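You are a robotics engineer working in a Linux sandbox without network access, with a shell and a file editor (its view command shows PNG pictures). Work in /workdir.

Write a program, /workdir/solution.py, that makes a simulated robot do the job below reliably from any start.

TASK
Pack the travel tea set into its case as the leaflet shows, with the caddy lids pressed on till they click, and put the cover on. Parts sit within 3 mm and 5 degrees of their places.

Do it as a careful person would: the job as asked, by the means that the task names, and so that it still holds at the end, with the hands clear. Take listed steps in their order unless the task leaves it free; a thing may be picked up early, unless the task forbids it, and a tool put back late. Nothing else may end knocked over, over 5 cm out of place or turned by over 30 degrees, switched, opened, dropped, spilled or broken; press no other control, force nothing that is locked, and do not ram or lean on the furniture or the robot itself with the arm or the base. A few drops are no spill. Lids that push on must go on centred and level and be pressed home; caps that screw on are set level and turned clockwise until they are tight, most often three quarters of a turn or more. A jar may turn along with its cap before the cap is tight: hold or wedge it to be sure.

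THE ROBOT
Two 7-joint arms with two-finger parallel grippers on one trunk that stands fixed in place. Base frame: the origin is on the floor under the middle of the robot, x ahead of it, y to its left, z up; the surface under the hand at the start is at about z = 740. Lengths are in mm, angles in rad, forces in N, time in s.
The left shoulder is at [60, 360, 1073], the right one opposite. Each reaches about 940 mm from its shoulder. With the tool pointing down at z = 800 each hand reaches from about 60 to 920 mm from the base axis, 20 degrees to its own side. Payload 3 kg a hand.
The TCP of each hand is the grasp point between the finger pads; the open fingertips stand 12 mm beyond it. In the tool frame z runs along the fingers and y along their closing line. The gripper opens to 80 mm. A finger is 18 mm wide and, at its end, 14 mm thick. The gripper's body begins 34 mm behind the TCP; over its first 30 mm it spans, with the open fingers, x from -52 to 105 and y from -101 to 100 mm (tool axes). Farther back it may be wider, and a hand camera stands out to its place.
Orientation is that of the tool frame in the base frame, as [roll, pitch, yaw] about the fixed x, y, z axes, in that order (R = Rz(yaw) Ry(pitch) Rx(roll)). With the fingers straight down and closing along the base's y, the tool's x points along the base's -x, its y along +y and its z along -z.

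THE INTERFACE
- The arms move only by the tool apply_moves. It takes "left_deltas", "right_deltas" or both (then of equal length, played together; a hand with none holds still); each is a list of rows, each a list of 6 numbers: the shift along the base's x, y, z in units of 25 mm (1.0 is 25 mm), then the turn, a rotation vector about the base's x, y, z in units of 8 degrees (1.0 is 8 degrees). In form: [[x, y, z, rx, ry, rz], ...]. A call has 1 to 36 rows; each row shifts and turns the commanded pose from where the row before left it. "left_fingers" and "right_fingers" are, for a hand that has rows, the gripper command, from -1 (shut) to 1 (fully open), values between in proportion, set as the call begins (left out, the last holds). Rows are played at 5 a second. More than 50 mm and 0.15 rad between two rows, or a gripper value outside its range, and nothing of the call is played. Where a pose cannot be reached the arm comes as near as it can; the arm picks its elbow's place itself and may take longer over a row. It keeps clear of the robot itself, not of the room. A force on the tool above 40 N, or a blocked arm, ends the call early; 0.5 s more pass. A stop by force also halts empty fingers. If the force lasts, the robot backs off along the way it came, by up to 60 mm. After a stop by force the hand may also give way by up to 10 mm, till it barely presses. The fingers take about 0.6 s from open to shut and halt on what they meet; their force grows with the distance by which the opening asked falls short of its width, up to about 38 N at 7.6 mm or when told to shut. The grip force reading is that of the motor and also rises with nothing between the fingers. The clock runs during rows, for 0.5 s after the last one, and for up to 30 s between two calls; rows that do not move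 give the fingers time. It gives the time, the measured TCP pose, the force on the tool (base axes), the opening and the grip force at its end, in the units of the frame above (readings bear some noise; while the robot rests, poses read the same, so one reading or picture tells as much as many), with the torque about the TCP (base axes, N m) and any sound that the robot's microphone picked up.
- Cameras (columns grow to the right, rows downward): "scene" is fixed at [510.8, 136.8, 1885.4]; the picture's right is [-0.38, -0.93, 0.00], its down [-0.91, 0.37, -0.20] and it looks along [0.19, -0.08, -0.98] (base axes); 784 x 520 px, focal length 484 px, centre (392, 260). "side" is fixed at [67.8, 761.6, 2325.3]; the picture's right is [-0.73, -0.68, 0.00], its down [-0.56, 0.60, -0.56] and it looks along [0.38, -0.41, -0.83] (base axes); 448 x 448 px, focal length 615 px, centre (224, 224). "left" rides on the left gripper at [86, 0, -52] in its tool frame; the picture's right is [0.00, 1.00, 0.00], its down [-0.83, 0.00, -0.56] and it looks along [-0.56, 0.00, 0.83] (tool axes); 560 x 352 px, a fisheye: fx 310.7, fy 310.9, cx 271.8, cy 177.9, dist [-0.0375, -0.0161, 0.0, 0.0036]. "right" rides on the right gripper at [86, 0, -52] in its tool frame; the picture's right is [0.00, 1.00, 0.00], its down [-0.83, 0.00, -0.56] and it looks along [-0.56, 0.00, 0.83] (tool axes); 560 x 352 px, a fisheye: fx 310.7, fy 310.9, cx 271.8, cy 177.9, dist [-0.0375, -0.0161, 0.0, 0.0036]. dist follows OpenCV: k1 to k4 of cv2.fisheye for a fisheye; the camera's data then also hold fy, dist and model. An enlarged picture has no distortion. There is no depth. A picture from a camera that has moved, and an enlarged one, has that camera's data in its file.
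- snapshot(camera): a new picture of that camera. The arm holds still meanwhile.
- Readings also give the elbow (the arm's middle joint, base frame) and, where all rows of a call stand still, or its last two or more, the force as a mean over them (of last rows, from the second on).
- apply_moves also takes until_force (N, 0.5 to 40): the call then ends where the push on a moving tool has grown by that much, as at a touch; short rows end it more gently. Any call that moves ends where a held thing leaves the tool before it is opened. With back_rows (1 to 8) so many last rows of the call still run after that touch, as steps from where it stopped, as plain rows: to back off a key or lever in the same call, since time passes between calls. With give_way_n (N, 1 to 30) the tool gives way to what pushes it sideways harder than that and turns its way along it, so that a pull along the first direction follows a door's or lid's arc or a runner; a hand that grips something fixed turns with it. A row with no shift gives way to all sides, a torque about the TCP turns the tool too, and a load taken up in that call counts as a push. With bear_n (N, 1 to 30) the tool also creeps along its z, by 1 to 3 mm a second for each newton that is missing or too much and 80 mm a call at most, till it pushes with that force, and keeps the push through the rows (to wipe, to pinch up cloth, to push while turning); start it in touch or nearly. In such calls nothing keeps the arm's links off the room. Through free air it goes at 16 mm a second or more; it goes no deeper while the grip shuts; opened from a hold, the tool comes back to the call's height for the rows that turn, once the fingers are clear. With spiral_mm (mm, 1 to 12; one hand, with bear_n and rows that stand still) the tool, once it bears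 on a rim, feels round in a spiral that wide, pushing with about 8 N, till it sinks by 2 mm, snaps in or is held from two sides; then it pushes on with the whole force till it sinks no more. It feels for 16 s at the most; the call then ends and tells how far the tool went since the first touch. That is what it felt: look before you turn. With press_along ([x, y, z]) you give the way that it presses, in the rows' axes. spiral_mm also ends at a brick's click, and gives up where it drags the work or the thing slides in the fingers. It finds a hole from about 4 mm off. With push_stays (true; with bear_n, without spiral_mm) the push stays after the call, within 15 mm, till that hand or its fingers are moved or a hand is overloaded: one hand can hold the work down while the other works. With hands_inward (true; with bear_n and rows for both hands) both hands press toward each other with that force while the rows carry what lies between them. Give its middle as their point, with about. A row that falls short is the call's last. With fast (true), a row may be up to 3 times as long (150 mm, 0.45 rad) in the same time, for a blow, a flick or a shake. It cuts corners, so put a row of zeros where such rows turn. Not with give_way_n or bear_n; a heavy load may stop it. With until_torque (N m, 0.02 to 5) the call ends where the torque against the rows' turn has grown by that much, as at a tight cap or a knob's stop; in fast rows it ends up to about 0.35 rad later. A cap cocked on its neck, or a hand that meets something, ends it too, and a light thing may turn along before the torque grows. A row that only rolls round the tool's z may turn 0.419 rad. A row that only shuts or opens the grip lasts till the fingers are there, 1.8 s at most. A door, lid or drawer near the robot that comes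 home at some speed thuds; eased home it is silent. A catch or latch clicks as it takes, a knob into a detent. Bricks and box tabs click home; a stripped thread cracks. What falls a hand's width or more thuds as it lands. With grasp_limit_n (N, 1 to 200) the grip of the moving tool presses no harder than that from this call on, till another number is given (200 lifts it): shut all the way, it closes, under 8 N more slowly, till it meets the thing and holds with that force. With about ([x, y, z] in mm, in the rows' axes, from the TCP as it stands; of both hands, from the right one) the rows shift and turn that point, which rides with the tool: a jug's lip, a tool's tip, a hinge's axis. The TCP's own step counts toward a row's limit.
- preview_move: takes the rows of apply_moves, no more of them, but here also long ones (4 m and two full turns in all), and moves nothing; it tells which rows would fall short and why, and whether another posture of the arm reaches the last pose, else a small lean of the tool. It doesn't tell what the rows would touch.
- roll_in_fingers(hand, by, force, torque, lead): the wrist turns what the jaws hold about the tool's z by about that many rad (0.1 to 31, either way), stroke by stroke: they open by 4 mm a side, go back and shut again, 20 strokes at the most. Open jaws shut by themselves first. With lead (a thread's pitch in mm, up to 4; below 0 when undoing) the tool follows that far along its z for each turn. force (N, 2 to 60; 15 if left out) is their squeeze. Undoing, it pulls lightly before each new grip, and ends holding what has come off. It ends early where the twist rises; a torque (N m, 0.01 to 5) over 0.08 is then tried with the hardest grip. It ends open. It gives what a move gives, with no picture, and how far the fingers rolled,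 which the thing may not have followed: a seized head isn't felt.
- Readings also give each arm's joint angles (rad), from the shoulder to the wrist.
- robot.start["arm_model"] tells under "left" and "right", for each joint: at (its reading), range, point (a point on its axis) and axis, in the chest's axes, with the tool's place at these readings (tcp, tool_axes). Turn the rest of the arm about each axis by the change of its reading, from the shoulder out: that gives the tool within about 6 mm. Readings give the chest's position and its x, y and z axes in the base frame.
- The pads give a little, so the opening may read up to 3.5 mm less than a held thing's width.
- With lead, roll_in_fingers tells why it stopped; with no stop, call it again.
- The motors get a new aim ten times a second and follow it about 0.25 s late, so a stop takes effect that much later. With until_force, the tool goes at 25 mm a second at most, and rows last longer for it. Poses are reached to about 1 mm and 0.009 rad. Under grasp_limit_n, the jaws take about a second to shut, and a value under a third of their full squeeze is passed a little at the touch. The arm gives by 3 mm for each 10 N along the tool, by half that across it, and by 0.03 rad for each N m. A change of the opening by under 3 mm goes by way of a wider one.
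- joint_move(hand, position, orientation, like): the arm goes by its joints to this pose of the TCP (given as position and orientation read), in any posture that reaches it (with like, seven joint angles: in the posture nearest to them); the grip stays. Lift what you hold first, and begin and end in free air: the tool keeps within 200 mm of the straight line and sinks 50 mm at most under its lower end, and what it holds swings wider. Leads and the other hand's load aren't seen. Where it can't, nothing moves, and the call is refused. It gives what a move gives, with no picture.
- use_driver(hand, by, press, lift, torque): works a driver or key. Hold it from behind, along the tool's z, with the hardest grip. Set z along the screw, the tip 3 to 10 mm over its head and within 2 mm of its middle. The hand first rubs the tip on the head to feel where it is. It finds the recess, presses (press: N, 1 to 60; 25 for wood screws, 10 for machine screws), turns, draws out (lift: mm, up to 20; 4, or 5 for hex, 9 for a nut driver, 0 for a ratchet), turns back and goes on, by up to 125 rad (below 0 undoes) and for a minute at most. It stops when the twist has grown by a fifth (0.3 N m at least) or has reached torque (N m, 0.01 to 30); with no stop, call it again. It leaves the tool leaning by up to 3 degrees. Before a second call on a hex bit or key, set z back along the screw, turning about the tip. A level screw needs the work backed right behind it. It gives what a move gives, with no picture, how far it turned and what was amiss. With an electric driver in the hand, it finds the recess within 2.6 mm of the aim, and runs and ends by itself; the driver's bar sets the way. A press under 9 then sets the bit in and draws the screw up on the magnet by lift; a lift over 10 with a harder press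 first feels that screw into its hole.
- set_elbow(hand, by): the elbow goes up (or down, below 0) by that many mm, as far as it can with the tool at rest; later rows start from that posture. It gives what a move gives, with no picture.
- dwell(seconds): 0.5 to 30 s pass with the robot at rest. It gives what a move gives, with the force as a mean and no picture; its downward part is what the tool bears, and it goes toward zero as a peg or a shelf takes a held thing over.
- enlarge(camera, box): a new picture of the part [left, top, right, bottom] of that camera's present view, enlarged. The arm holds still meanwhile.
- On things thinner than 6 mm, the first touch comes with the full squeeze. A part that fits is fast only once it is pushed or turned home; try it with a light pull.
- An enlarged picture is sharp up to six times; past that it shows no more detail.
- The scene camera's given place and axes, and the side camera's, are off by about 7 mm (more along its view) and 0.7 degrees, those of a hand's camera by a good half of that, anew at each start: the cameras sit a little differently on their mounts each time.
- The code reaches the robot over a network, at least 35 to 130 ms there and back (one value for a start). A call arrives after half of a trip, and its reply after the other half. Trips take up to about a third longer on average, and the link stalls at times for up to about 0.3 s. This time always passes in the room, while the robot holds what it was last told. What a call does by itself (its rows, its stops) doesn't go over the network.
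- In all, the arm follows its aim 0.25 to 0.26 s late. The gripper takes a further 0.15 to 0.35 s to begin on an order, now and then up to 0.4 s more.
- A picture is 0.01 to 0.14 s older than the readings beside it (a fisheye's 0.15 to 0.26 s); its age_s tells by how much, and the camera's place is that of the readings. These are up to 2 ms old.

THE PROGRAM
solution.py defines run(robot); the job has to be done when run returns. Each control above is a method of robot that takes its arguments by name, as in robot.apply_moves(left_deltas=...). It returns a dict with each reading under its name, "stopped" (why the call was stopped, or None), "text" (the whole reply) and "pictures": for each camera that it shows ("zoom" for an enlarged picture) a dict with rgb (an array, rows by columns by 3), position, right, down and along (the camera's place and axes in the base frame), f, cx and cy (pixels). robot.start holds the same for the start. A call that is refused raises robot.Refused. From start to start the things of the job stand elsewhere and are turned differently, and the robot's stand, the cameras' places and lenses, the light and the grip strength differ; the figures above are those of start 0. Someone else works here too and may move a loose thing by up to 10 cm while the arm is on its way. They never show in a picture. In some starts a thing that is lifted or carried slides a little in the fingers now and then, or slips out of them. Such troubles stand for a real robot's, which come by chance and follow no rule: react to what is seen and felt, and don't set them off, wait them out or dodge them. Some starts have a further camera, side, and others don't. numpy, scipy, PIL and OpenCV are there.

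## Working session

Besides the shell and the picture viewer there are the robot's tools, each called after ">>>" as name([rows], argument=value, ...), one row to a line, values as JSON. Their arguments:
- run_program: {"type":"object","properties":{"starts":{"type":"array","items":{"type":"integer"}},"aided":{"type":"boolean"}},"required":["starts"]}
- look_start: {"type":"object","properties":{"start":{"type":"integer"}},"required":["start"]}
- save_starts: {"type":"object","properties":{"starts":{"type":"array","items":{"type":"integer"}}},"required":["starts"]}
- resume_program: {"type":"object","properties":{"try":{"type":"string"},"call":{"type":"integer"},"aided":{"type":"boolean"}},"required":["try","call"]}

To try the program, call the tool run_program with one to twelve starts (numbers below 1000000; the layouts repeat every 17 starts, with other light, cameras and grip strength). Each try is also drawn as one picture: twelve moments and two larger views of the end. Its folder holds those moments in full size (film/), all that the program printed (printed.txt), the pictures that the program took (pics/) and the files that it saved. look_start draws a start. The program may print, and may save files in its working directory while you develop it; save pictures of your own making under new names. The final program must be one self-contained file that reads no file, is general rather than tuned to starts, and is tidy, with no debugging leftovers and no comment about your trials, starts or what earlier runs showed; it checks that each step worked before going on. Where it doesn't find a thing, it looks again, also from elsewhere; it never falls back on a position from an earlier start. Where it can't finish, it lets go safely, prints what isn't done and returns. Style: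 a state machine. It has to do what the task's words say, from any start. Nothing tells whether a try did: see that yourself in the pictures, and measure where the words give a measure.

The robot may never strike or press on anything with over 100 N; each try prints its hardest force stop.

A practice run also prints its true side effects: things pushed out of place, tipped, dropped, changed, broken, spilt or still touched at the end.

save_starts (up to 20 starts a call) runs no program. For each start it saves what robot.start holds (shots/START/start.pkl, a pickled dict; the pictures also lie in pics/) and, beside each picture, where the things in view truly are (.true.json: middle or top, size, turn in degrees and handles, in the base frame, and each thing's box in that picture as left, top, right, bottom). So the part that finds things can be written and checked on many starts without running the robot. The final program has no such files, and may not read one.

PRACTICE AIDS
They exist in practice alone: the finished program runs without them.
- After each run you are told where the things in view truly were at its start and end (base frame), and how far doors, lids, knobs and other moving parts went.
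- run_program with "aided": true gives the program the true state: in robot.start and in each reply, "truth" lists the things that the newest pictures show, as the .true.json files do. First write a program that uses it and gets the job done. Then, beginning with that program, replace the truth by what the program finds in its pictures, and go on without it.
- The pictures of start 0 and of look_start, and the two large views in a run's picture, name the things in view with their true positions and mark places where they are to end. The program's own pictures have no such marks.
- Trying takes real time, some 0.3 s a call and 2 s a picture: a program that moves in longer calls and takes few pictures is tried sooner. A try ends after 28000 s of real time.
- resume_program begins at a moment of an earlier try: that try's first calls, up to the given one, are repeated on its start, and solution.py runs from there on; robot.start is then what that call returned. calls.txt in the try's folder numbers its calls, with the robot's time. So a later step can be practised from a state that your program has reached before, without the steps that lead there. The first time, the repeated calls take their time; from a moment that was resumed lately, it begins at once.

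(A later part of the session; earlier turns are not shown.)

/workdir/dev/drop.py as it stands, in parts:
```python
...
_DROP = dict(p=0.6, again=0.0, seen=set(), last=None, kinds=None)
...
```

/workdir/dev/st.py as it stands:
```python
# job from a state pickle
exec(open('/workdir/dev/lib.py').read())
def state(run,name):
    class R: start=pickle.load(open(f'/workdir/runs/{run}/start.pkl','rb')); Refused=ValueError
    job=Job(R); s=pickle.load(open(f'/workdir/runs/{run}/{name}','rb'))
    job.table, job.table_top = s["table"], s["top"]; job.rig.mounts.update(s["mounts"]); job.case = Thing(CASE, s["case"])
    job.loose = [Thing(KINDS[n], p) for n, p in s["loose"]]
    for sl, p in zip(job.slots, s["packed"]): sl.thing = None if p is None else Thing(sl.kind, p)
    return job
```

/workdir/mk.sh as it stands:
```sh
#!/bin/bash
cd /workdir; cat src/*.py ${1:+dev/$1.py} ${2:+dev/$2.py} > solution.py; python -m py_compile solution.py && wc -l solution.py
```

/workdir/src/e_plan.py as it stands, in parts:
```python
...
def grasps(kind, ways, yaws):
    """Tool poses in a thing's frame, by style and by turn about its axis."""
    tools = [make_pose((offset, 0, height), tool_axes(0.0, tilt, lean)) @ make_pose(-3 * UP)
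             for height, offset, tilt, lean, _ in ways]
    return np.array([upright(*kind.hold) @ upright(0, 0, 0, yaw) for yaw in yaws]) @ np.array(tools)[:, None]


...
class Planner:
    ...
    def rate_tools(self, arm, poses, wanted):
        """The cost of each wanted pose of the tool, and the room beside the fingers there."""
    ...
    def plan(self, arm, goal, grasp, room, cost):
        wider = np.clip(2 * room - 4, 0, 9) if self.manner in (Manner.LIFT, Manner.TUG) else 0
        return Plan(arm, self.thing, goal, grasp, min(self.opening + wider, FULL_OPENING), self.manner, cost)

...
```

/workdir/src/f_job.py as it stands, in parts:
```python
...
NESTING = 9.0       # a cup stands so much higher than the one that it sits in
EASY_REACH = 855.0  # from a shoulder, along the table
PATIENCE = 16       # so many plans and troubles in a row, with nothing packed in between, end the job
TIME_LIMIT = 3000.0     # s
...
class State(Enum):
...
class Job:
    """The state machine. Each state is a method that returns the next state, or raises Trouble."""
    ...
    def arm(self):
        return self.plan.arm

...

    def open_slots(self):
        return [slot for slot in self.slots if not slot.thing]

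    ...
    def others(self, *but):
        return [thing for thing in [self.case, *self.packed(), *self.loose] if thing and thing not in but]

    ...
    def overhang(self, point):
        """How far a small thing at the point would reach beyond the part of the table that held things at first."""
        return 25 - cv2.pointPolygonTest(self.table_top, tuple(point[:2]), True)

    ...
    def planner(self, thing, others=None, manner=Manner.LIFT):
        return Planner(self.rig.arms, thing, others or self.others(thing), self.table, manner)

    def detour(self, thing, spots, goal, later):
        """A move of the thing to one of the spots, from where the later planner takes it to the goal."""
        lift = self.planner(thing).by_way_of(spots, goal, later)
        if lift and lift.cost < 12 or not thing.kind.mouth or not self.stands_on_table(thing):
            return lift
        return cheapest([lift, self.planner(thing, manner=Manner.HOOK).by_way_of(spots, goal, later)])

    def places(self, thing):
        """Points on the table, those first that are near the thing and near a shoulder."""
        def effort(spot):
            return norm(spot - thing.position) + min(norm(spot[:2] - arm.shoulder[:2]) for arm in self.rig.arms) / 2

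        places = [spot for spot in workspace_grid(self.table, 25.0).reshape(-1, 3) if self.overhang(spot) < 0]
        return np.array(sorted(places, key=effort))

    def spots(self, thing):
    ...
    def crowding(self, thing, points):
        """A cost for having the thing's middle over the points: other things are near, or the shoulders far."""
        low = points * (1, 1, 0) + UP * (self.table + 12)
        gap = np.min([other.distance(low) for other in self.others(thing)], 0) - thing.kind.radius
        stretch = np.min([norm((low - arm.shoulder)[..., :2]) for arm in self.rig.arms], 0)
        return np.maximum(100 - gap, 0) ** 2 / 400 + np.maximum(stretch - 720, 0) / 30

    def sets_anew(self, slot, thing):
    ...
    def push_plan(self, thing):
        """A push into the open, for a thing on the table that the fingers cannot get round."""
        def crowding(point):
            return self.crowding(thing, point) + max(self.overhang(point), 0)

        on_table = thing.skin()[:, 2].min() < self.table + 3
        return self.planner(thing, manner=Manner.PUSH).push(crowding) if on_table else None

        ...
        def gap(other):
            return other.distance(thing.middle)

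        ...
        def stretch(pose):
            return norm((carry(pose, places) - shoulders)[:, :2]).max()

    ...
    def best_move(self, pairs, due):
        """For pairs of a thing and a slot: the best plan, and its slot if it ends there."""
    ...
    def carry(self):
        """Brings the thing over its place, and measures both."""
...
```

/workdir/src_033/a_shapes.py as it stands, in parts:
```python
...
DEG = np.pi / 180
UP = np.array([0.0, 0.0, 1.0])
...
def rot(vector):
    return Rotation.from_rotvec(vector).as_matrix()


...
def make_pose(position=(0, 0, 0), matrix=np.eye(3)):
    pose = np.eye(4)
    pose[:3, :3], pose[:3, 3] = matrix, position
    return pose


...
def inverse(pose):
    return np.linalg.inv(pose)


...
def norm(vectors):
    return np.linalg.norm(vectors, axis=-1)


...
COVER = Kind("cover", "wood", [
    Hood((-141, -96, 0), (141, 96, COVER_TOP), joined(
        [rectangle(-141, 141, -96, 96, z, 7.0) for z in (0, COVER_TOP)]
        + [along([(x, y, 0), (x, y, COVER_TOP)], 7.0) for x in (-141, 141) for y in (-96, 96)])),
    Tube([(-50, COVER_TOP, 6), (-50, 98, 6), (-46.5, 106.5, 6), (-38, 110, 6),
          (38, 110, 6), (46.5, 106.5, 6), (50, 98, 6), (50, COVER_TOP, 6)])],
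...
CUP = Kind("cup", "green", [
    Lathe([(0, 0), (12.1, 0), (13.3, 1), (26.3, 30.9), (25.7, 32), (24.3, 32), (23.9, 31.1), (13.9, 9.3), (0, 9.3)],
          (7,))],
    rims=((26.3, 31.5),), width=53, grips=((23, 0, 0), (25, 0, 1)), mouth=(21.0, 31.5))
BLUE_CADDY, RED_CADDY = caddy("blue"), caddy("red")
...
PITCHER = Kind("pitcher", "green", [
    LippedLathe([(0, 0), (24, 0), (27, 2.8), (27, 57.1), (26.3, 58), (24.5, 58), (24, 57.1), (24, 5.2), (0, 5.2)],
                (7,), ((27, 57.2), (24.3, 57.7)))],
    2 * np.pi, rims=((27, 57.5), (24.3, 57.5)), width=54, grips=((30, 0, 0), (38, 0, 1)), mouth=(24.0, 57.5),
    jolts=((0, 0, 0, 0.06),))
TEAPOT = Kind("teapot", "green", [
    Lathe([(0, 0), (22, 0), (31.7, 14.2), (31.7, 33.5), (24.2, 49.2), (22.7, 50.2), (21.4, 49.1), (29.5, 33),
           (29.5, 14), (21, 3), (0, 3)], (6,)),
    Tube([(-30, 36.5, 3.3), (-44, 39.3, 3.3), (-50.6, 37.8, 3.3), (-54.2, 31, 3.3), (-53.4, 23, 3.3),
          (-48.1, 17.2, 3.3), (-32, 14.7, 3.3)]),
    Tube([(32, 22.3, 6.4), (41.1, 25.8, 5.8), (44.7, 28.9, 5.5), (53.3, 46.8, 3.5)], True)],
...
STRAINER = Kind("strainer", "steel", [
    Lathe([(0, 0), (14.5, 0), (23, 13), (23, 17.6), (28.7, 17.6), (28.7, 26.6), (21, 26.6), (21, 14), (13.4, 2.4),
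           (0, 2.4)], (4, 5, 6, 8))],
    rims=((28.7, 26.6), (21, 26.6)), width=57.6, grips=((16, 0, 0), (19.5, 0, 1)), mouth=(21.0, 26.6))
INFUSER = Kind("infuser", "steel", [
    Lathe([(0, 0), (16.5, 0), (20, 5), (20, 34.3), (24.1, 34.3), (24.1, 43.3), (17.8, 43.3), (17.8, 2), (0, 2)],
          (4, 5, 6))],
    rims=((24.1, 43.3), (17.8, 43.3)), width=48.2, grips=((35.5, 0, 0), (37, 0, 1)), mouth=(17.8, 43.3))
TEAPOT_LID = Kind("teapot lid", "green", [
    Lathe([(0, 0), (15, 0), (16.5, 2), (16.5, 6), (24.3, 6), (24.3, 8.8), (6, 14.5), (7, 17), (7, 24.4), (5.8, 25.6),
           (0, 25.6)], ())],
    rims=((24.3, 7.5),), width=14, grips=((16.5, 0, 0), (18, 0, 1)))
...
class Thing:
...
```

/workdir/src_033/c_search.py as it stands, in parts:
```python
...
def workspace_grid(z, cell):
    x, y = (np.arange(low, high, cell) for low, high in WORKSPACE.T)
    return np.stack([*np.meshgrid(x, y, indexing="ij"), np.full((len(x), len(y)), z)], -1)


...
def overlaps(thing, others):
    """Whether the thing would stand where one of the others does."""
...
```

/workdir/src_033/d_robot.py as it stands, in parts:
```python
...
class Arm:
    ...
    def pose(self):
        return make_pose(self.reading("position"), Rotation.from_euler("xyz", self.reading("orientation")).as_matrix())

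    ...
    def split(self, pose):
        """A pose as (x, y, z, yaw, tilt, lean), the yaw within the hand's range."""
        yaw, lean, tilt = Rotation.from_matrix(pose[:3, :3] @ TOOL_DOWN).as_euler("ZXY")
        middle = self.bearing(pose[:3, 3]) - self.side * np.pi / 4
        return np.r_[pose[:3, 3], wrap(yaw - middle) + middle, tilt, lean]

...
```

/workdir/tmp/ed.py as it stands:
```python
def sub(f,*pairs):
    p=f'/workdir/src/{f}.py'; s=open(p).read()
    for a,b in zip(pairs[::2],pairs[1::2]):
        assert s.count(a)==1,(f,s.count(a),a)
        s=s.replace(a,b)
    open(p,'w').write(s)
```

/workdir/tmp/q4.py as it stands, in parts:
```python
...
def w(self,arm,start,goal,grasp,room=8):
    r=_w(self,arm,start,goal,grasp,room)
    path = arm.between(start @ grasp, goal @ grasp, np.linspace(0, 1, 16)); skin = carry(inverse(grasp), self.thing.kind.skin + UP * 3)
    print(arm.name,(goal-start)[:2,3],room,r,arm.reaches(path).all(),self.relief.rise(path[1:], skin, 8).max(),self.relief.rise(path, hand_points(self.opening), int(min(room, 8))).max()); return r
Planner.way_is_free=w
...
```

```bash
cd /workdir/tmp && cat > e42.py <<'EOF'
from ed import sub
sub("e_plan",
'''        skin = carry(inverse(grasp), self.thing.kind.skin + UP * 3)
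''','''        skin = carry(inverse(path[0]), carry(start, self.thing.kind.skin) + UP * 4)
''')
sub("f_job",
'''        """Points on the table, those first that are near the thing and near a shoulder."""
        def effort(spot):
            return norm(spot - thing.position) + min(norm(spot[:2] - arm.shoulder[:2]) for arm in self.rig.arms) / 2

        places = [spot for spot in workspace_grid(self.table, 25.0).reshape(-1, 3) if self.overhang(spot) < 0]
        return np.array(sorted(places, key=effort))
''','''        """Points on the table, those first that are near the thing and near a shoulder."""
        places = [spot for spot in workspace_grid(self.table, 25.0).reshape(-1, 3)
                  if self.overhang(spot) < 0 and self.stretch(spot) < FULL_REACH]
        return np.array(sorted(places, key=lambda spot: norm(spot - thing.position) + self.stretch(spot) / 2))
''',
'''        stretch = np.min([norm((low - arm.shoulder)[..., :2]) for arm in self.rig.arms], 0)
        return np.maximum(100 - gap, 0) ** 2 / 400 + np.maximum(stretch - 720, 0) / 30
''','''        return np.maximum(100 - gap, 0) ** 2 / 400 + np.maximum(self.stretch(points) - 720, 0) / 30
''',
'''    def open_slots(self):
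''','''    def stretch(self, points):
        """How far the points are from the nearer shoulder, along the table."""
        return np.min([norm((points - arm.shoulder)[..., :2]) for arm in self.rig.arms], 0)

    def open_slots(self):
''',
'''EASY_REACH = 855.0  # from a shoulder, along the table
''','''EASY_REACH, FULL_REACH = 855.0, 895.0     # from a shoulder, along the table
''')
EOF
python e42.py && cd .. && (timeout 560 python tmp/mc.py 0 150 > tmp/mc_c.txt 2>&1 & timeout 560 python tmp/mc.py 150 300 > tmp/mc_d.txt 2>&1; wait); cat tmp/mc_c.txt tmp/mc_d.txt | sed 's/ \[.*//' | cut -d' ' -f2- | sort | uniq -c;  grep -h -v " OK " tmp/mc_c.txt tmp/mc_d.txt | grep -v "BAD teapot \[" | cut -c1-200
```

```text
      2 BAD caddy lid
      6 BAD infuser
      2 BAD pitcher
      1 BAD strainer
     35 BAD teapot
      7 BAD teapot lid
     21 OK  blue caddy
     45 OK  caddy lid
     95 OK  cup
     20 OK  infuser
     19 OK  pitcher
     10 OK  red caddy
     21 OK  strainer
     16 OK  teapot lid
6 BAD caddy lid [ 835. -207.] lean90 d790 face56 gap1 r:PUSH:90:c-4 r:LIFT(teapot):0:c6 r:PUSH:90:c-10 r:PUSH:90:c-3 r:LIFT(teapot lid):0:c1 8s
13 BAD teapot lid [900. -91.] lean138 d882 face-162 gap44  1s
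55 BAD teapot lid [ 899. -149.] lean138 d865 face-160 gap24  1s
59 BAD pitcher [ 913. -153.] lean89 d878 face44 gap3 r:LIFT(teapot):0:c11 3s
76 BAD teapot lid [899. -99.] lean138 d879 face51 gap17  1s
77 BAD infuser [ 996. -353.] lean81 d936 face140 gap112  1s
95 BAD caddy lid [ 863. -180.] lean91 d823 face159 gap13 r:LIFT(teapot):0:c6 r:LIFT(teapot lid):0:c1 5s
100 BAD infuser [ 908. -219.] lean180 d860 face-155 gap13 r:LIFT(teapot lid):0:c3 3s
104 BAD teapot lid [ 847. -143.] lean139 d816 face-173 gap4  1s
105 BAD pitcher [894. -97.] lean89 d874 face57 gap8 r:PUSH:89:c-8 r:LIFT(teapot):0:c5 4s
163 BAD infuser [ 978. -410.] lean81 d920 face-176 gap155  1s
170 BAD infuser [ 960. -396.] lean82 d901 face-48 gap160  1s
198 BAD infuser [ 883. -184.] lean82 d842 face-48 gap10 r:LIFT(teapot lid):0:c2 3s
223 BAD teapot lid [922. -59.] lean139 d913 face13 gap17  1s
229 BAD teapot lid [ 940. -147.] lean138 d906 face-91 gap38  0s
256 BAD strainer [ 877. -121.] lean50 d851 face109 gap16  1s
271 BAD infuser [ 917. -235.] lean82 d866 face104 gap38 r:PUSH:82:c-10 r:LIFT(teapot lid):0:c2 4s
287 BAD teapot lid [907. -77.] lean180 d893 face19 gap15  1s
```

```bash
cd /workdir && cat > dev/drv11.py <<'EOF'


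# dev driver: lays things on their sides, pushes them, stands them up; moves the cover aside and puts it on
import random as _random
_D.update(cap=30, pushes=0, cover=0); _Q = [CUP, BLUE_CADDY, INFUSER]
_ch = Job.choose
def _lay(self, t):
    P, best = self.planner(t), None
    for arm, (pick, room) in P.picks.items():
        for s, i in np.argwhere(pick < 6)[::3]:
            g = P.grasps[s, i]
            for a in (-55, 55):
                axes = rot((t.pose @ g)[:3, 1] * a * DEG) @ t.pose[:3, :3]
                goal = make_pose(t.position - axes[:, 2] * (1, 1, 0) * t.kind.height / 2 - UP * (t.kind.skin @ axes[2]).min(), axes)
                c = pick[s, i] + P.rate_tools(arm, (goal @ g)[None], np.array([True]))[0][0]
                if c < 40 and (not best or c < best.cost): best = P.plan(arm, goal, g, room[s, i], c)
    return best
def _go(self, plan, what):
    _w("DRIVER", what, plan and (plan.arm.name, plan.thing.middle, (plan.goal - plan.thing.pose)[:3, 3], (plan.thing.pose @ plan.grasp)[:3, 3], plan.arm.split(plan.thing.pose @ plan.grasp)[3:] / DEG))
    self.plan, self.slot = plan, None
    return State.APPROACH if plan else State.CHOOSE
def ch(self):
    top = [t for t in self.loose if t.toppled]
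    if top and _D["pushes"] < 2:
        _D["pushes"] += 1
        return _go(self, self.push_plan(top[0]), "push " + top[0].kind.name)
    if top and self.patience > 8: return _ch(self)
    self.patience = PATIENCE
    if _Q and not top:
        kind = _Q.pop(0); _D["pushes"] = 0
        return _go(self, _lay(self, min((t for t in self.loose if t.kind is kind), key=lambda t: norm(t.position - (800, 100, 740)))), "lay " + kind.name)
    cover, slot = next((t for t in self.loose if t.kind is COVER), None), self.slots[-1]
    _D["cover"] += 1
    if not cover or _D["cover"] > 3: return State.FINISH
    if _D["cover"] == 1:
        spots = [s for s in self.spots(cover) if norm(s[:3, 3] - cover.position) > 80]
        return _go(self, self.detour(cover, spots, self.goal(slot), self.planner(cover)), "cover aside")
    self.plan, self.slot = self.best_move([(cover, slot)], [slot])
    return State.APPROACH
Job.choose = ch
EOF
./mk.sh wrap drv11
```

```text
2456 solution.py
```

>>> run_program(starts=[179,180,181,182])

```text
start 179: the program ran to its end; ended at 339 s after 144 calls; force stops 0; side effects: none; picture: runs/034_start179/film.png
truly, at the start (base frame, mm): tea case middle [751.0, -62.0, 758.0], turned -84.0 degrees; small teapot middle [923.0, -284.0, 765.0], turned -101.0 degrees; tall infuser middle [920.0, -443.0, 761.0], turned -74.0 degrees; small teapot lid middle [825.0, -260.0, 753.0], turned -76.0 degrees; tea pitcher middle [814.0, -380.0, 769.0], turned -104.0 degrees; shallow strainer middle [809.0, -501.0, 753.0], turned -78.0 degrees; tasting cup middle [671.0, 146.0, 756.0], turned -75.0 degrees; tasting cup middle [645.0, 231.0, 756.0], turned -73.0 degrees; tasting cup middle [696.0, 330.0, 756.0], turned -76.0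 degrees; tasting cup middle [765.0, 162.0, 756.0], turned -93.0 degrees; tasting cup middle [727.0, 246.0, 756.0], turned -88.0 degrees; tasting cup middle [778.0, 373.0, 756.0], turned -99.0 degrees; red tea caddy middle [748.0, -275.0, 769.0], turned -89.0 degrees; blue tea caddy middle [723.0, -363.0, 769.0], turned -83.0 degrees; tea scoop middle [670.0, -459.0, 749.0], turned -20.0 degrees; case cover middle [925.0, 250.0, 799.0], turned -90.0 degrees
truly, at the end (base frame, mm): tea case middle [751.0, -62.0, 758.0], turned -84.0 degrees; small teapot middle [923.0, -284.0, 765.0], turned -101.0 degrees; tall infuser middle [920.0, -443.0, 761.0], turned -74.0 degrees; small teapot lid middle [825.0, -260.0, 753.0], turned -76.0 degrees; tea pitcher middle [814.0, -380.0, 769.0], turned -104.0 degrees; shallow strainer middle [809.0, -501.0, 753.0], turned -78.0 degrees; tasting cup middle [671.0, 146.0, 756.0], turned -75.0 degrees; tasting cup middle [645.0, 231.0, 756.0], turned -73.0 degrees; tasting cup middle [696.0, 330.0, 756.0], turned -76.0 degrees; tasting cup middle [765.0, 162.0, 756.0], turned -93.0 degrees; tasting cup middle [727.0, 246.0, 756.0], turned -88.0 degrees; tasting cup middle [778.0, 373.0, 756.0], turned -99.0 degrees; red tea caddy middle [748.0, -275.0, 769.0], turned -89.0 degrees; blue tea caddy middle [736.0, -426.0, 769.0], turned 102.0 degrees; tea scoop middle [670.0, -459.0, 749.0], turned -20.0 degrees; case cover middle [750.0, -62.0, 825.0], turned -84.0 degrees

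start 180: the program ran to its end; ended at 467 s after 194 calls; force stops 0; side effects: none; picture: runs/034_start180/film.png
truly, at the start (base frame, mm): tea case middle [783.0, -74.0, 758.0], turned -91.0 degrees; small teapot middle [922.0, -313.0, 765.0], turned -70.0 degrees; tall infuser middle [901.0, -438.0, 761.0], turned -86.0 degrees; small teapot lid middle [825.0, -260.0, 753.0], turned -90.0 degrees; tea pitcher middle [813.0, -342.0, 769.0], turned -61.0 degrees; shallow strainer middle [815.0, -473.0, 753.0], turned -105.0 degrees; tasting cup middle [624.0, 105.0, 756.0], turned -90.0 degrees; tasting cup middle [659.0, 204.0, 756.0], turned -120.0 degrees; tasting cup middle [683.0, 336.0, 756.0], turned -63.0 degrees; tasting cup middle [742.0, 152.0, 756.0], turned -85.0 degrees; tasting cup middle [761.0, 245.0, 756.0], turned -105.0 degrees; tasting cup middle [767.0, 358.0, 756.0], turned -78.0 degrees; red tea caddy middle [635.0, -205.0, 769.0], turned -94.0 degrees; blue tea caddy middle [718.0, -269.0, 769.0], turned -112.0 degrees; tea scoop middle [680.0, -475.0, 749.0], turned 26.0 degrees; case cover middle [913.0, 241.0, 799.0], turned -91.0 degrees
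truly, at the end (base frame, mm): tea case middle [783.0, -74.0, 758.0], turned -91.0 degrees; small teapot middle [922.0, -313.0, 765.0], turned -70.0 degrees; tall infuser middle [901.0, -438.0, 761.0], turned -86.0 degrees; small teapot lid middle [825.0, -260.0, 753.0], turned -90.0 degrees; tea pitcher middle [813.0, -342.0, 769.0], turned -61.0 degrees; shallow strainer middle [815.0, -473.0, 753.0], turned -105.0 degrees; tasting cup middle [624.0, 105.0, 756.0], turned -90.0 degrees; tasting cup middle [659.0, 204.0, 756.0], turned -120.0 degrees; tasting cup middle [683.0, 336.0, 756.0], turned -63.0 degrees; tasting cup middle [778.0, 145.0, 756.0], turned -136.0 degrees; tasting cup middle [761.0, 245.0, 756.0], turned -104.0 degrees; tasting cup middle [766.0, 359.0, 756.0], turned -75.0 degrees; red tea caddy middle [635.0, -205.0, 769.0], turned -94.0 degrees; blue tea caddy middle [734.0, -358.0, 769.0], turned -48.0 degrees; tea scoop middle [680.0, -475.0, 749.0], turned 26.0 degrees; case cover middle [782.0, -74.0, 825.0], turned -92.0 degrees

start 181: the program ran to its end; ended at 385 s after 172 calls; force stops 0; side effects: none; picture: runs/034_start181/film.png
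truly, at the start (base frame, mm): tea case middle [763.0, -64.0, 758.0], turned -91.0 degrees; small teapot middle [948.0, -275.0, 765.0], turned -103.0 degrees; tall infuser middle [924.0, -434.0, 761.0], turned -83.0 degrees; small teapot lid middle [850.0, -279.0, 753.0], turned -113.0 degrees; tea pitcher middle [808.0, -368.0, 769.0], turned -115.0 degrees; shallow strainer middle [773.0, -506.0, 753.0], turned -79.0 degrees; tasting cup middle [669.0, 132.0, 756.0], turned -82.0 degrees; tasting cup middle [662.0, 224.0, 756.0], turned -110.0 degrees; tasting cup middle [662.0, 374.0, 756.0], turned -94.0 degrees; tasting cup middle [772.0, 148.0, 756.0], turned -105.0 degrees; tasting cup middle [766.0, 245.0, 756.0], turned -93.0 degrees; tasting cup middle [766.0, 375.0, 756.0], turned -77.0 degrees; red tea caddy middle [730.0, -269.0, 769.0], turned -98.0 degrees; blue tea caddy middle [725.0, -366.0, 769.0], turned -95.0 degrees; tea scoop middle [662.0, -476.0, 749.0], turned 27.0 degrees; case cover middle [925.0, 250.0, 799.0], turned -90.0 degrees
truly, at the end (base frame, mm): tea case middle [763.0, -64.0, 758.0], turned -91.0 degrees; small teapot middle [948.0, -275.0, 765.0], turned -103.0 degrees; tall infuser middle [924.0, -434.0, 761.0], turned -83.0 degrees; small teapot lid middle [850.0, -279.0, 753.0], turned -113.0 degrees; tea pitcher middle [808.0, -368.0, 769.0], turned -115.0 degrees; shallow strainer middle [773.0, -506.0, 753.0], turned -79.0 degrees; tasting cup middle [669.0, 132.0, 756.0], turned -82.0 degrees; tasting cup middle [662.0, 224.0, 756.0], turned -110.0 degrees; tasting cup middle [662.0, 374.0, 756.0], turned -94.0 degrees; tasting cup middle [772.0, 148.0, 756.0], turned -105.0 degrees; tasting cup middle [766.0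, 245.0, 756.0], turned -93.0 degrees; tasting cup middle [766.0, 375.0, 756.0], turned -77.0 degrees; red tea caddy middle [730.0, -269.0, 769.0], turned -98.0 degrees; blue tea caddy middle [720.0, -376.0, 769.0], turned 132.0 degrees; tea scoop middle [662.0, -476.0, 749.0], turned 27.0 degrees; case cover middle [762.0, -64.0, 825.0], turned -91.0 degrees

start 182: the program ran to its end; ended at 450 s after 186 calls; force stops 0; side effects: none; picture: runs/034_start182/film.png
truly, at the start (base frame, mm): tea case middle [759.0, -60.0, 758.0], turned -94.0 degrees; small teapot middle [941.0, -304.0, 765.0], turned -63.0 degrees; tall infuser middle [907.0, -450.0, 761.0], turned -80.0 degrees; small teapot lid middle [837.0, -249.0, 753.0], turned -94.0 degrees; tea pitcher middle [829.0, -346.0, 769.0], turned -115.0 degrees; shallow strainer middle [808.0, -464.0, 753.0], turned -75.0 degrees; tasting cup middle [652.0, 153.0, 756.0], turned -83.0 degrees; tasting cup middle [682.0, 260.0, 756.0], turned -92.0 degrees; tasting cup middle [649.0, 369.0, 756.0], turned -62.0 degrees; tasting cup middle [775.0, 165.0, 756.0], turned -107.0 degrees; tasting cup middle [774.0, 260.0, 756.0], turned -98.0 degrees; tasting cup middle [755.0, 339.0, 756.0], turned -101.0 degrees; red tea caddy middle [752.0, -251.0, 769.0], turned -87.0 degrees; blue tea caddy middle [721.0, -319.0, 769.0], turned -66.0 degrees; tea scoop middle [703.0, -453.0, 749.0], turned -1.0 degrees; case cover middle [925.0, 250.0, 799.0], turned -90.0 degrees
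truly, at the end (base frame, mm): tea case middle [759.0, -60.0, 758.0], turned -94.0 degrees; small teapot middle [941.0, -304.0, 765.0], turned -63.0 degrees; tall infuser middle [907.0, -450.0, 761.0], turned -80.0 degrees; small teapot lid middle [837.0, -249.0, 753.0], turned -94.0 degrees; tea pitcher middle [829.0, -346.0, 769.0], turned -115.0 degrees; shallow strainer middle [808.0, -464.0, 753.0], turned -75.0 degrees; tasting cup middle [652.0, 153.0, 756.0], turned -83.0 degrees; tasting cup middle [682.0, 260.0, 756.0], turned -92.0 degrees; tasting cup middle [649.0, 369.0, 756.0], turned -62.0 degrees; tasting cup middle [775.0, 165.0, 756.0], turned -107.0 degrees; tasting cup middle [774.0, 260.0, 756.0], turned -98.0 degrees; tasting cup middle [755.0, 339.0, 756.0], turned -101.0 degrees; red tea caddy middle [752.0, -251.0, 769.0], turned -87.0 degrees; blue tea caddy middle [720.0, -315.0, 769.0], turned -23.0 degrees; tea scoop middle [703.0, -453.0, 749.0], turned -1.0 degrees; case cover middle [758.0, -60.0, 825.0], turned -94.0 degrees
```

```bash
cd /workdir && for s in 179 180 181 182; do echo == $s; grep -h "DRIVER\|FOUND\|^## \|  plan\|STOP\|_cover" runs/034_start$s/log.txt | grep -v "STOP.*xxxx" | sed 's/array//g; s/ytl.*until/until/' | cut -c1-170 | grep -v "until_force': [46].0"; done
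```

```text
== 179
DRIVER lay cup None
DRIVER lay blue caddy ('right', ([ 722.6, -362.6,  769.7]), ([ 3.2, 24. , 16.8]), ([ 722.8, -361.3,  792. ]), ([82.5, 26. ,  0. ]))
  FOUND e073_blue_caddy site[ 715.8 -371.4  780.2] -> [ 725.  -376.   761.7] lean91 m0.74 cpu5
DRIVER push blue caddy None
DRIVER push blue caddy None
  plan right blue caddy at[ 728.1 -346.6  762.2] to[ 735.  -419.6  746.7] lean91>19 cost6.3 LIFT grasp[-2.5  0.  51.7] open57.955694927817845 cpu0.2
  FOUND e103_blue_caddy site[ 735.5 -425.6  769.7] -> [ 735.9 -425.7  769.4] lean0 m0.73 cpu6
DRIVER lay infuser None
DRIVER cover aside ('left', ([925. , 250.2, 798.2]), ([-65. ,  64.8,   0. ]), ([923.5, 250.2, 852.8]), ([-90.,   0.,  30.]))
  f008_approach_cover c108 ok=True m0.87 at[924.4 250.3 740.2] yaw89.97 lean0.0 moved[-0.6  0.1  0. ] [-0. -0. -0.]
  f009_carry_cover c116 ok=True m0.90 at[862.7 316.3 792.5] yaw115.81 lean0.6 moved[2.6 1.2 0.6] [ 0.3 -0.2  0.5]
  f010_verify_cover c121 ok=True m0.95 at[860.2 313.8 740.2] yaw114.80 lean0.0 moved[ 0.2 -1.2  0. ] [ 0.  -0.  -0.2]
  f011_approach_cover c125 ok=True m0.72 at[859.8 313.3 740.2] yaw114.78 lean0.0 moved[-0.4 -0.5  0. ] [-0.  0. -0.]
  f012_carry_cover c135 ok=True m0.87 at[750.5 -59.6 795.3] yaw95.83 lean0.2 moved[ 0.4  0.9 -0.1] [ 0.1 -0.2  0.1]
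  f014_verify_cover c140 ok=True m0.81 at[750.  -61.3 766.2] yaw95.92 lean0.0 moved[0.1 0.5 0. ] [ 0.  -0.   0.1]
## cover [-0.7 -0.3  0. ] 0.0 -179.9 m0.81 
## Not done: scoop, lower cup 1, lower cup 2, lower cup 3, upper cup 1, upper cup 2, upper cup 3, blue caddy, red caddy, lid of the blue caddy, lid of the red caddy, pitc
== 180
DRIVER lay cup None
DRIVER lay blue caddy ('right', ([ 717.1, -269.7,  769.7]), ([ 6.3, 23.3, 16.9]), ([ 717.5, -268.1,  785.1]), ([75., 32., -0.]))
  FOUND e071_blue_caddy site[ 695.5 -283.4  780.2] -> [ 707.8 -284.4  761.8] lean90 m0.75 cpu5
DRIVER push blue caddy ('right', ([ 707.8, -284.4,  761.8]), ([35.,  0.,  0.]), ([ 671.8, -284.4,  772.2]), ([-0., 20.,  0.]))
  FOUND e093_blue_caddy site[ 723.  -285.   780.2] -> [ 735.4 -282.4  761.3] lean90 m0.74 cpu6
DRIVER push blue caddy None
  plan right blue caddy at[ 735.4 -252.9  761.5] to[ 730.7 -352.5  746. ] lean90>17 cost11.6 LIFT grasp[-2.7  0.  12.9] open57.955694927817845 cpu0.4
  FOUND e119_blue_caddy site[ 732.7 -358.4  769.7] -> [ 734.7 -358.2  767.2] lean2 m0.67 cpu6
DRIVER lay infuser None
DRIVER cover aside ('left', ([913.6, 240.9, 798.2]), ([-178.6,   99.1,    0. ]), ([912.4, 241. , 852.9]), ([-91.4,   0. ,  24. ]))
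  f010_approach_cover c124 ok=True m0.84 at[912.4 241.1 740.2] yaw88.72 lean0.0 moved[-1.2  0.2  0. ] [-0.   0.   0.1]
  c128 t305.4 l n17 d[-177.1   98.4   52.3] -> [783.3 297.7 903. ] ytl[-65.4  -0.6  24.1] F[-0.5 -0.2  0.6] w0.1 g14.0 j[0.1, 0.6, -0.0]  STOP row 12 (left hand): the hel
## carry: the left arm stopped in row 12 (left hand): the held thing left the tool; the commanded pose is now the measured one
  FOUND cover [814.7 251.2 797.3] yaw86.9 lean0.3 m0.78
  FOUND e143_cup site[729.6  24.6 788.2] -> None cpu6
  FOUND e149_cup site[729.6  24.6 788.2] -> None cpu6
  FOUND e155_cup site[729.6  24.6 788.2] -> None cpu7
  f012_approach_cover c175 ok=True m0.80 at[813.3 250.2 740.2] yaw87.06 lean0.0 moved[-1.4 -0.9  0. ] [-0.   0.   0.2]
  f013_carry_cover c185 ok=True m0.78 at[784.3 -73.4 819.5] yaw88.71 lean0.3 moved[2.2 1.1 0.5] [ 0.3 -0.5  0.3]
  f015_verify_cover c190 ok=True m0.76 at[782.9 -73.9 766.2] yaw88.28 lean0.0 moved[0.5 0.8 0. ] [ 0.  -0.  -0.1]
## cover [-1. -0.  0.] 0.0 179.9 m0.76 
## Not done: scoop, lower cup 1, lower cup 2, lower cup 3, upper cup 1, upper cup 2, upper cup 3, blue caddy, red caddy, lid of the blue caddy, lid of the red caddy, pitc
== 181
DRIVER lay cup None
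DRIVER lay blue caddy ('right', ([ 725.2, -365.9,  769.8]), ([ 3.2, 24. , 16.8]), ([ 725.4, -364.6,  792.1]), ([82.5, 26. , -0. ]))
  FOUND e072_blue_caddy site[ 712.4 -367.9  780.3] -> [ 720.5 -380.   762.3] lean91 m0.72 cpu5
DRIVER push blue caddy ('right', ([ 720.5, -380. ,  762.3]), ([-17.5,  30.3,   0. ]), ([ 744.5, -421.6,  769.3]), ([-40.,   0.,   0.]))
  FOUND e097_blue_caddy site[ 698.7 -350.1  780.3] -> [ 706.5 -358.6  761.3] lean90 m0.66 cpu5
DRIVER push blue caddy None
  plan right blue caddy at[ 716.2 -330.7  761.4] to[ 714.8 -368.3  746.9] lean90>19 cost6.4 LIFT grasp[-2.5  0.  42.1] open57.955694927817845 cpu0.3
  FOUND e129_blue_caddy site[ 719.7 -376.2  769.8] -> [ 719.7 -376.3  769.3] lean0 m0.75 cpu6
DRIVER lay infuser None
DRIVER cover aside ('left', ([925. , 249.7, 798.3]), ([-115. ,   90.3,    0. ]), ([923.8, 249.7, 853.1]), ([-90.,   0.,  24.]))
  f010_approach_cover c134 ok=True m0.77 at[924.7 249.9 740.3] yaw89.97 lean0.0 moved[-0.3  0.3  0. ] [-0.   0.  -0.1]
  f011_carry_cover c142 ok=True m0.82 at[809.3 342.4 792.3] yaw90.71 lean0.6 moved[-0.4  2.9  0.4] [ 0.6 -0.3  0.7]
  f012_verify_cover c147 ok=True m0.85 at[812.3 337.7 740.3] yaw90.08 lean0.0 moved[ 2.3 -2.3 -0. ] [ 0. -0.  0.]
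  f013_approach_cover c151 ok=True m0.70 at[812.2 337.5 740.4] yaw89.84 lean0.0 moved[-0.2 -0.2  0. ] [-0.   0.  -0.2]
  f014_carry_cover c159 ok=True m0.83 at[763.4 -64.5 795.5] yaw88.49 lean0.5 moved[ 1.5  0.1 -0.2] [ 0.2 -0.4  0.1]
  f016_verify_cover c168 ok=True m0.74 at[761.9 -64.1 766.3] yaw88.70 lean0.0 moved[-0.2  0.4  0. ] [ 0.  -0.   0.1]
## cover [-0.7 -0.7  0. ] 0.0 -179.9 m0.74 
## Not done: scoop, lower cup 1, lower cup 2, lower cup 3, upper cup 1, upper cup 2, upper cup 3, blue caddy, red caddy, lid of the blue caddy, lid of the red caddy, pitc
== 182
DRIVER lay cup None
DRIVER lay blue caddy ('right', ([ 721.8, -318.6,  769.8]), ([ 9.2, 22.3, 16.9]), ([ 722.3, -317.4,  792. ]), ([67.5, 26. ,  0. ]))
  FOUND e071_blue_caddy site[ 715.  -321.8  780.3] -> [ 717.1 -326.3  762.1] lean83 m0.54 cpu5
DRIVER push blue caddy ('right', ([ 717.1, -326.3,  762.1]), ([ 17.5, -30.3,   0. ]), ([ 695.1, -288.1,  774.1]), ([-40.,  10.,   0.]))
  FOUND e093_blue_caddy site[ 725.3 -341.7  780.3] -> [ 725.5 -346.3  761.4] lean91 m0.72 cpu6
DRIVER push blue caddy ('right', ([ 725.5, -346.3,  761.4]), ([ 17.5, -30.3,   0. ]), ([ 707.5, -315.1,  771.9]), ([-40.,  10.,   0.]))
  FOUND e115_blue_caddy site[ 743.9 -361.3  780.3] -> [ 743.6 -366.6  761.3] lean90 m0.70 cpu6
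  plan right blue caddy at[ 762.5 -343.9  761.5] to[ 729.7 -325.8  747.4] lean90>21 cost7.4 LIFT grasp[-2.9  0.  50.8] open57.955694927817845 cpu0.4
## held f010_carry_blue_caddy m0.91 [ 0.  -1.1 -2.3] [-2.9 -0.5  0.4]
  FOUND e144_blue_caddy site[ 720.1 -314.7  769.8] -> [ 719.7 -315.   769.3] lean0 m0.66 cpu7
DRIVER lay infuser None
DRIVER cover aside ('left', ([924.5, 250.5, 798.3]), ([-14.5,  89.5,   0. ]), ([923. , 250.5, 852.9]), ([-90.,  -0.,  30.]))
  f012_approach_cover c149 ok=True m0.87 at[924.7 249.9 740.3] yaw89.86 lean0.0 moved[ 0.2 -0.6  0. ] [-0.   0.  -0.1]
  f013_carry_cover c158 ok=True m0.73 at[912.3 338.2 794.3] yaw90.28 lean0.6 moved[1.9 0.5 0.1] [-0.2 -0.2  0.2]
  f014_verify_cover c163 ok=True m0.78 at[911.  340.6 740.3] yaw89.81 lean0.0 moved[1.  0.6 0. ] [ 0.  -0.  -0.2]
  f015_approach_cover c167 ok=True m0.75 at[910.6 339.9 740.3] yaw89.57 lean0.0 moved[-0.4 -0.7  0. ] [-0.   0.  -0.2]
  f016_carry_cover c176 ok=True m0.76 at[760.6 -59.  817.4] yaw86.78 lean0.4 moved[1.2 1.  0.1] [ 0.5 -0.2  0.7]
  f018_verify_cover c182 ok=True m0.67 at[758.5 -58.7 766.3] yaw86.32 lean0.0 moved[0.6 1.  0. ] [ 0.  -0.   0.2]
## cover [-1.3  0.   0. ] 0.0 -179.8 m0.67 
## Not done: scoop, lower cup 1, lower cup 2, lower cup 3, upper cup 1, upper cup 2, upper cup 3, blue caddy, red caddy, lid of the blue caddy, lid of the red caddy, pitc
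```

View /workdir/runs/034_start180/film.png

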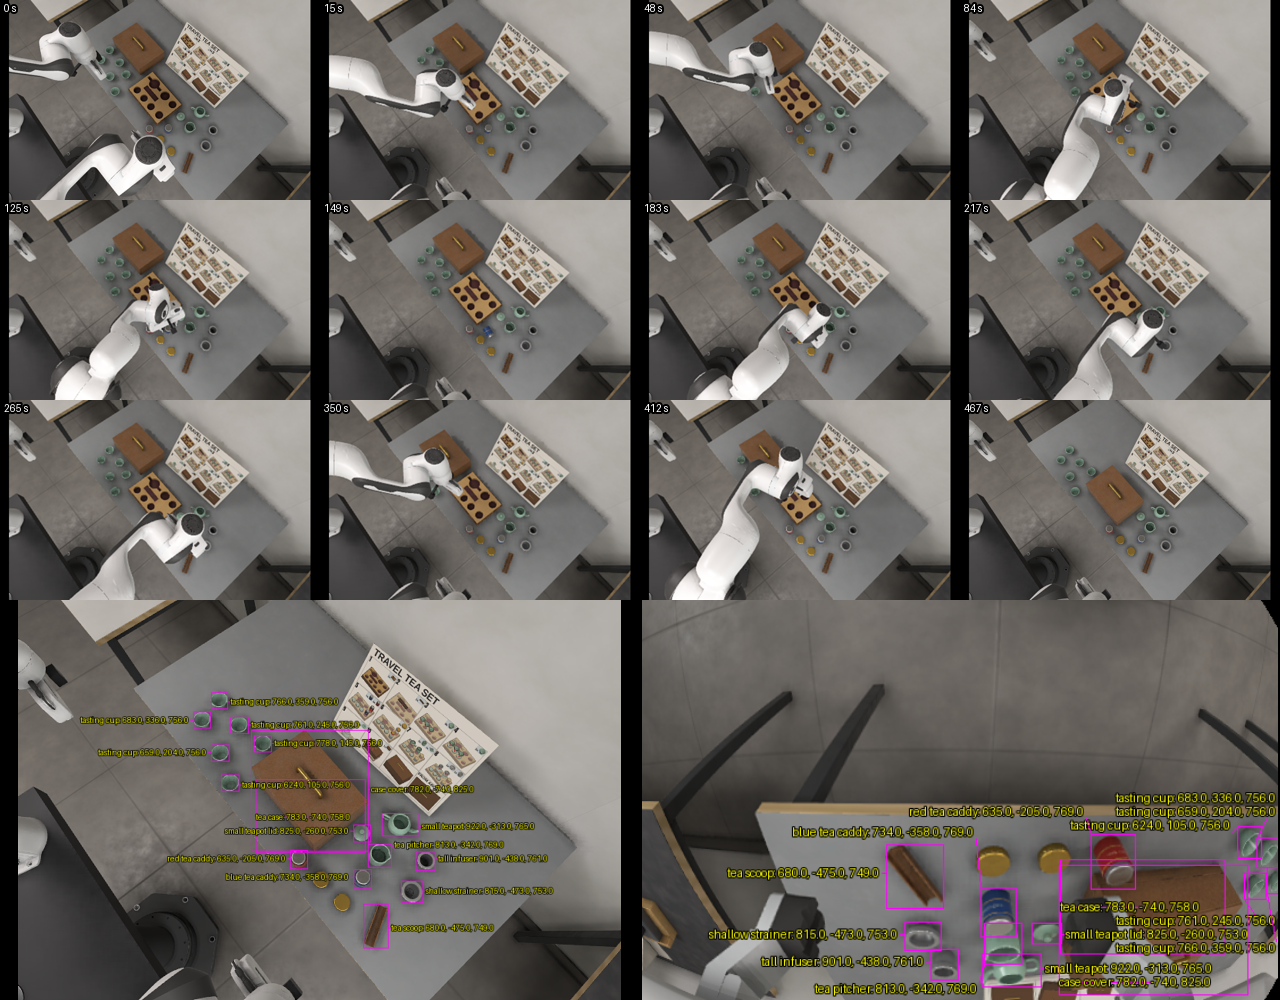

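```bash
cd /workdir/tmp && cat > e43.py <<'EOF'
from ed import sub
sub("f_job",
'''            for far in (185, gap(other) + 45):
                spots = [spot for spot in self.spots(other) if gap(Thing(other.kind, spot)) > far]
                plan = self.detour(other, spots, goal, self.planner(other))
''','''            moved = [Thing(other.kind, spot) for spot in self.spots(other)]
            for far in (185, gap(other) + 45):
                spots = [there.pose for there in moved if gap(there) > far and not overlaps(there, self.others(other))]
                plan = self.detour(other, spots, goal, self.planner(other))
''')
EOF
python e43.py && cd .. && python tmp/mc.py - 31,65,103,155,245 | cut -c1-200 && cat > dev/drv12.py <<'EOF'


# dev driver: cups, or the far row, with things dropped on purpose
exec(open("/workdir/dev/drop.py").read())
_DROP.update(p=0.9, again=0.15, kinds=[CUP, STRAINER, INFUSER, TEAPOT_LID, PITCHER, TEAPOT]); _D["cap"] = 40
def _ticket():
    for i in range(1000):
        try: os.mkdir(f"/workdir/tmp/tickets/{i}"); return i
        except FileExistsError: pass
        except OSError: return _random.randrange(12)
_init = Job.__init__
def _ini(self, robot):
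    _init(self, robot)
    pick = _ticket() % 3 > 0; _w("VARIANT", pick)
    for s in self.slots: s.step -= 20 * (s.step in [(3, 4), (7, 8, 9)][pick])
    order = sorted(self.slots, key=lambda s: s.step)
    Job.open_slots = lambda self: [s for s in order if not s.thing]
    Job.case_plan = Job.early_plan = lambda self: None
    _ch = Job.choose
    Job.choose = lambda self: State.FINISH if self.open_slots()[0].step > 0 else _ch(self)
Job.__init__ = _ini
EOF
rm -rf tmp/tickets; mkdir -p tmp/tickets; chmod 777 tmp/tickets; ./mk.sh wrap drv12
```

```text
31 OK  cup [799. 180.] lean180 d761 face-102 gap4 l:PUSH:180:c-6 l:PUSH:180:c-17 l:LIFT(cup):0:c4 r:LIFT(cup):0:c4 l:LIFT:95:c40 l:LIFT:17:c4 r:LIFT(cup):0:c2 6s
65 OK  cup [749. 151.] lean180 d720 face148 gap12 r:LIFT(cup):0:c2 l:LIFT(cup):0:c1 r:LIFT(cup):0:c2 l:LIFT:95:c42 l:LIFT:19:c4 l:LIFT:0:c0 6s
103 OK  cup [787. 154.] lean180 d756 face53 gap2 l:PUSH:180:c-14 l:LIFT:95:c40 l:LIFT:15:c4 l:LIFT:0:c2 2s
155 OK  cup [806. 271.] lean66 d751 face154 gap3 l:PUSH:66:c-11 l:LIFT:19:c4 l:LIFT:0:c2 1s
245 OK  red caddy [ 747. -259.] lean91 d694 face-162 gap21 r:PUSH:91:c-5 r:LIFT:17:c8 r:LIFT:0:c1 1s
2438 solution.py
```

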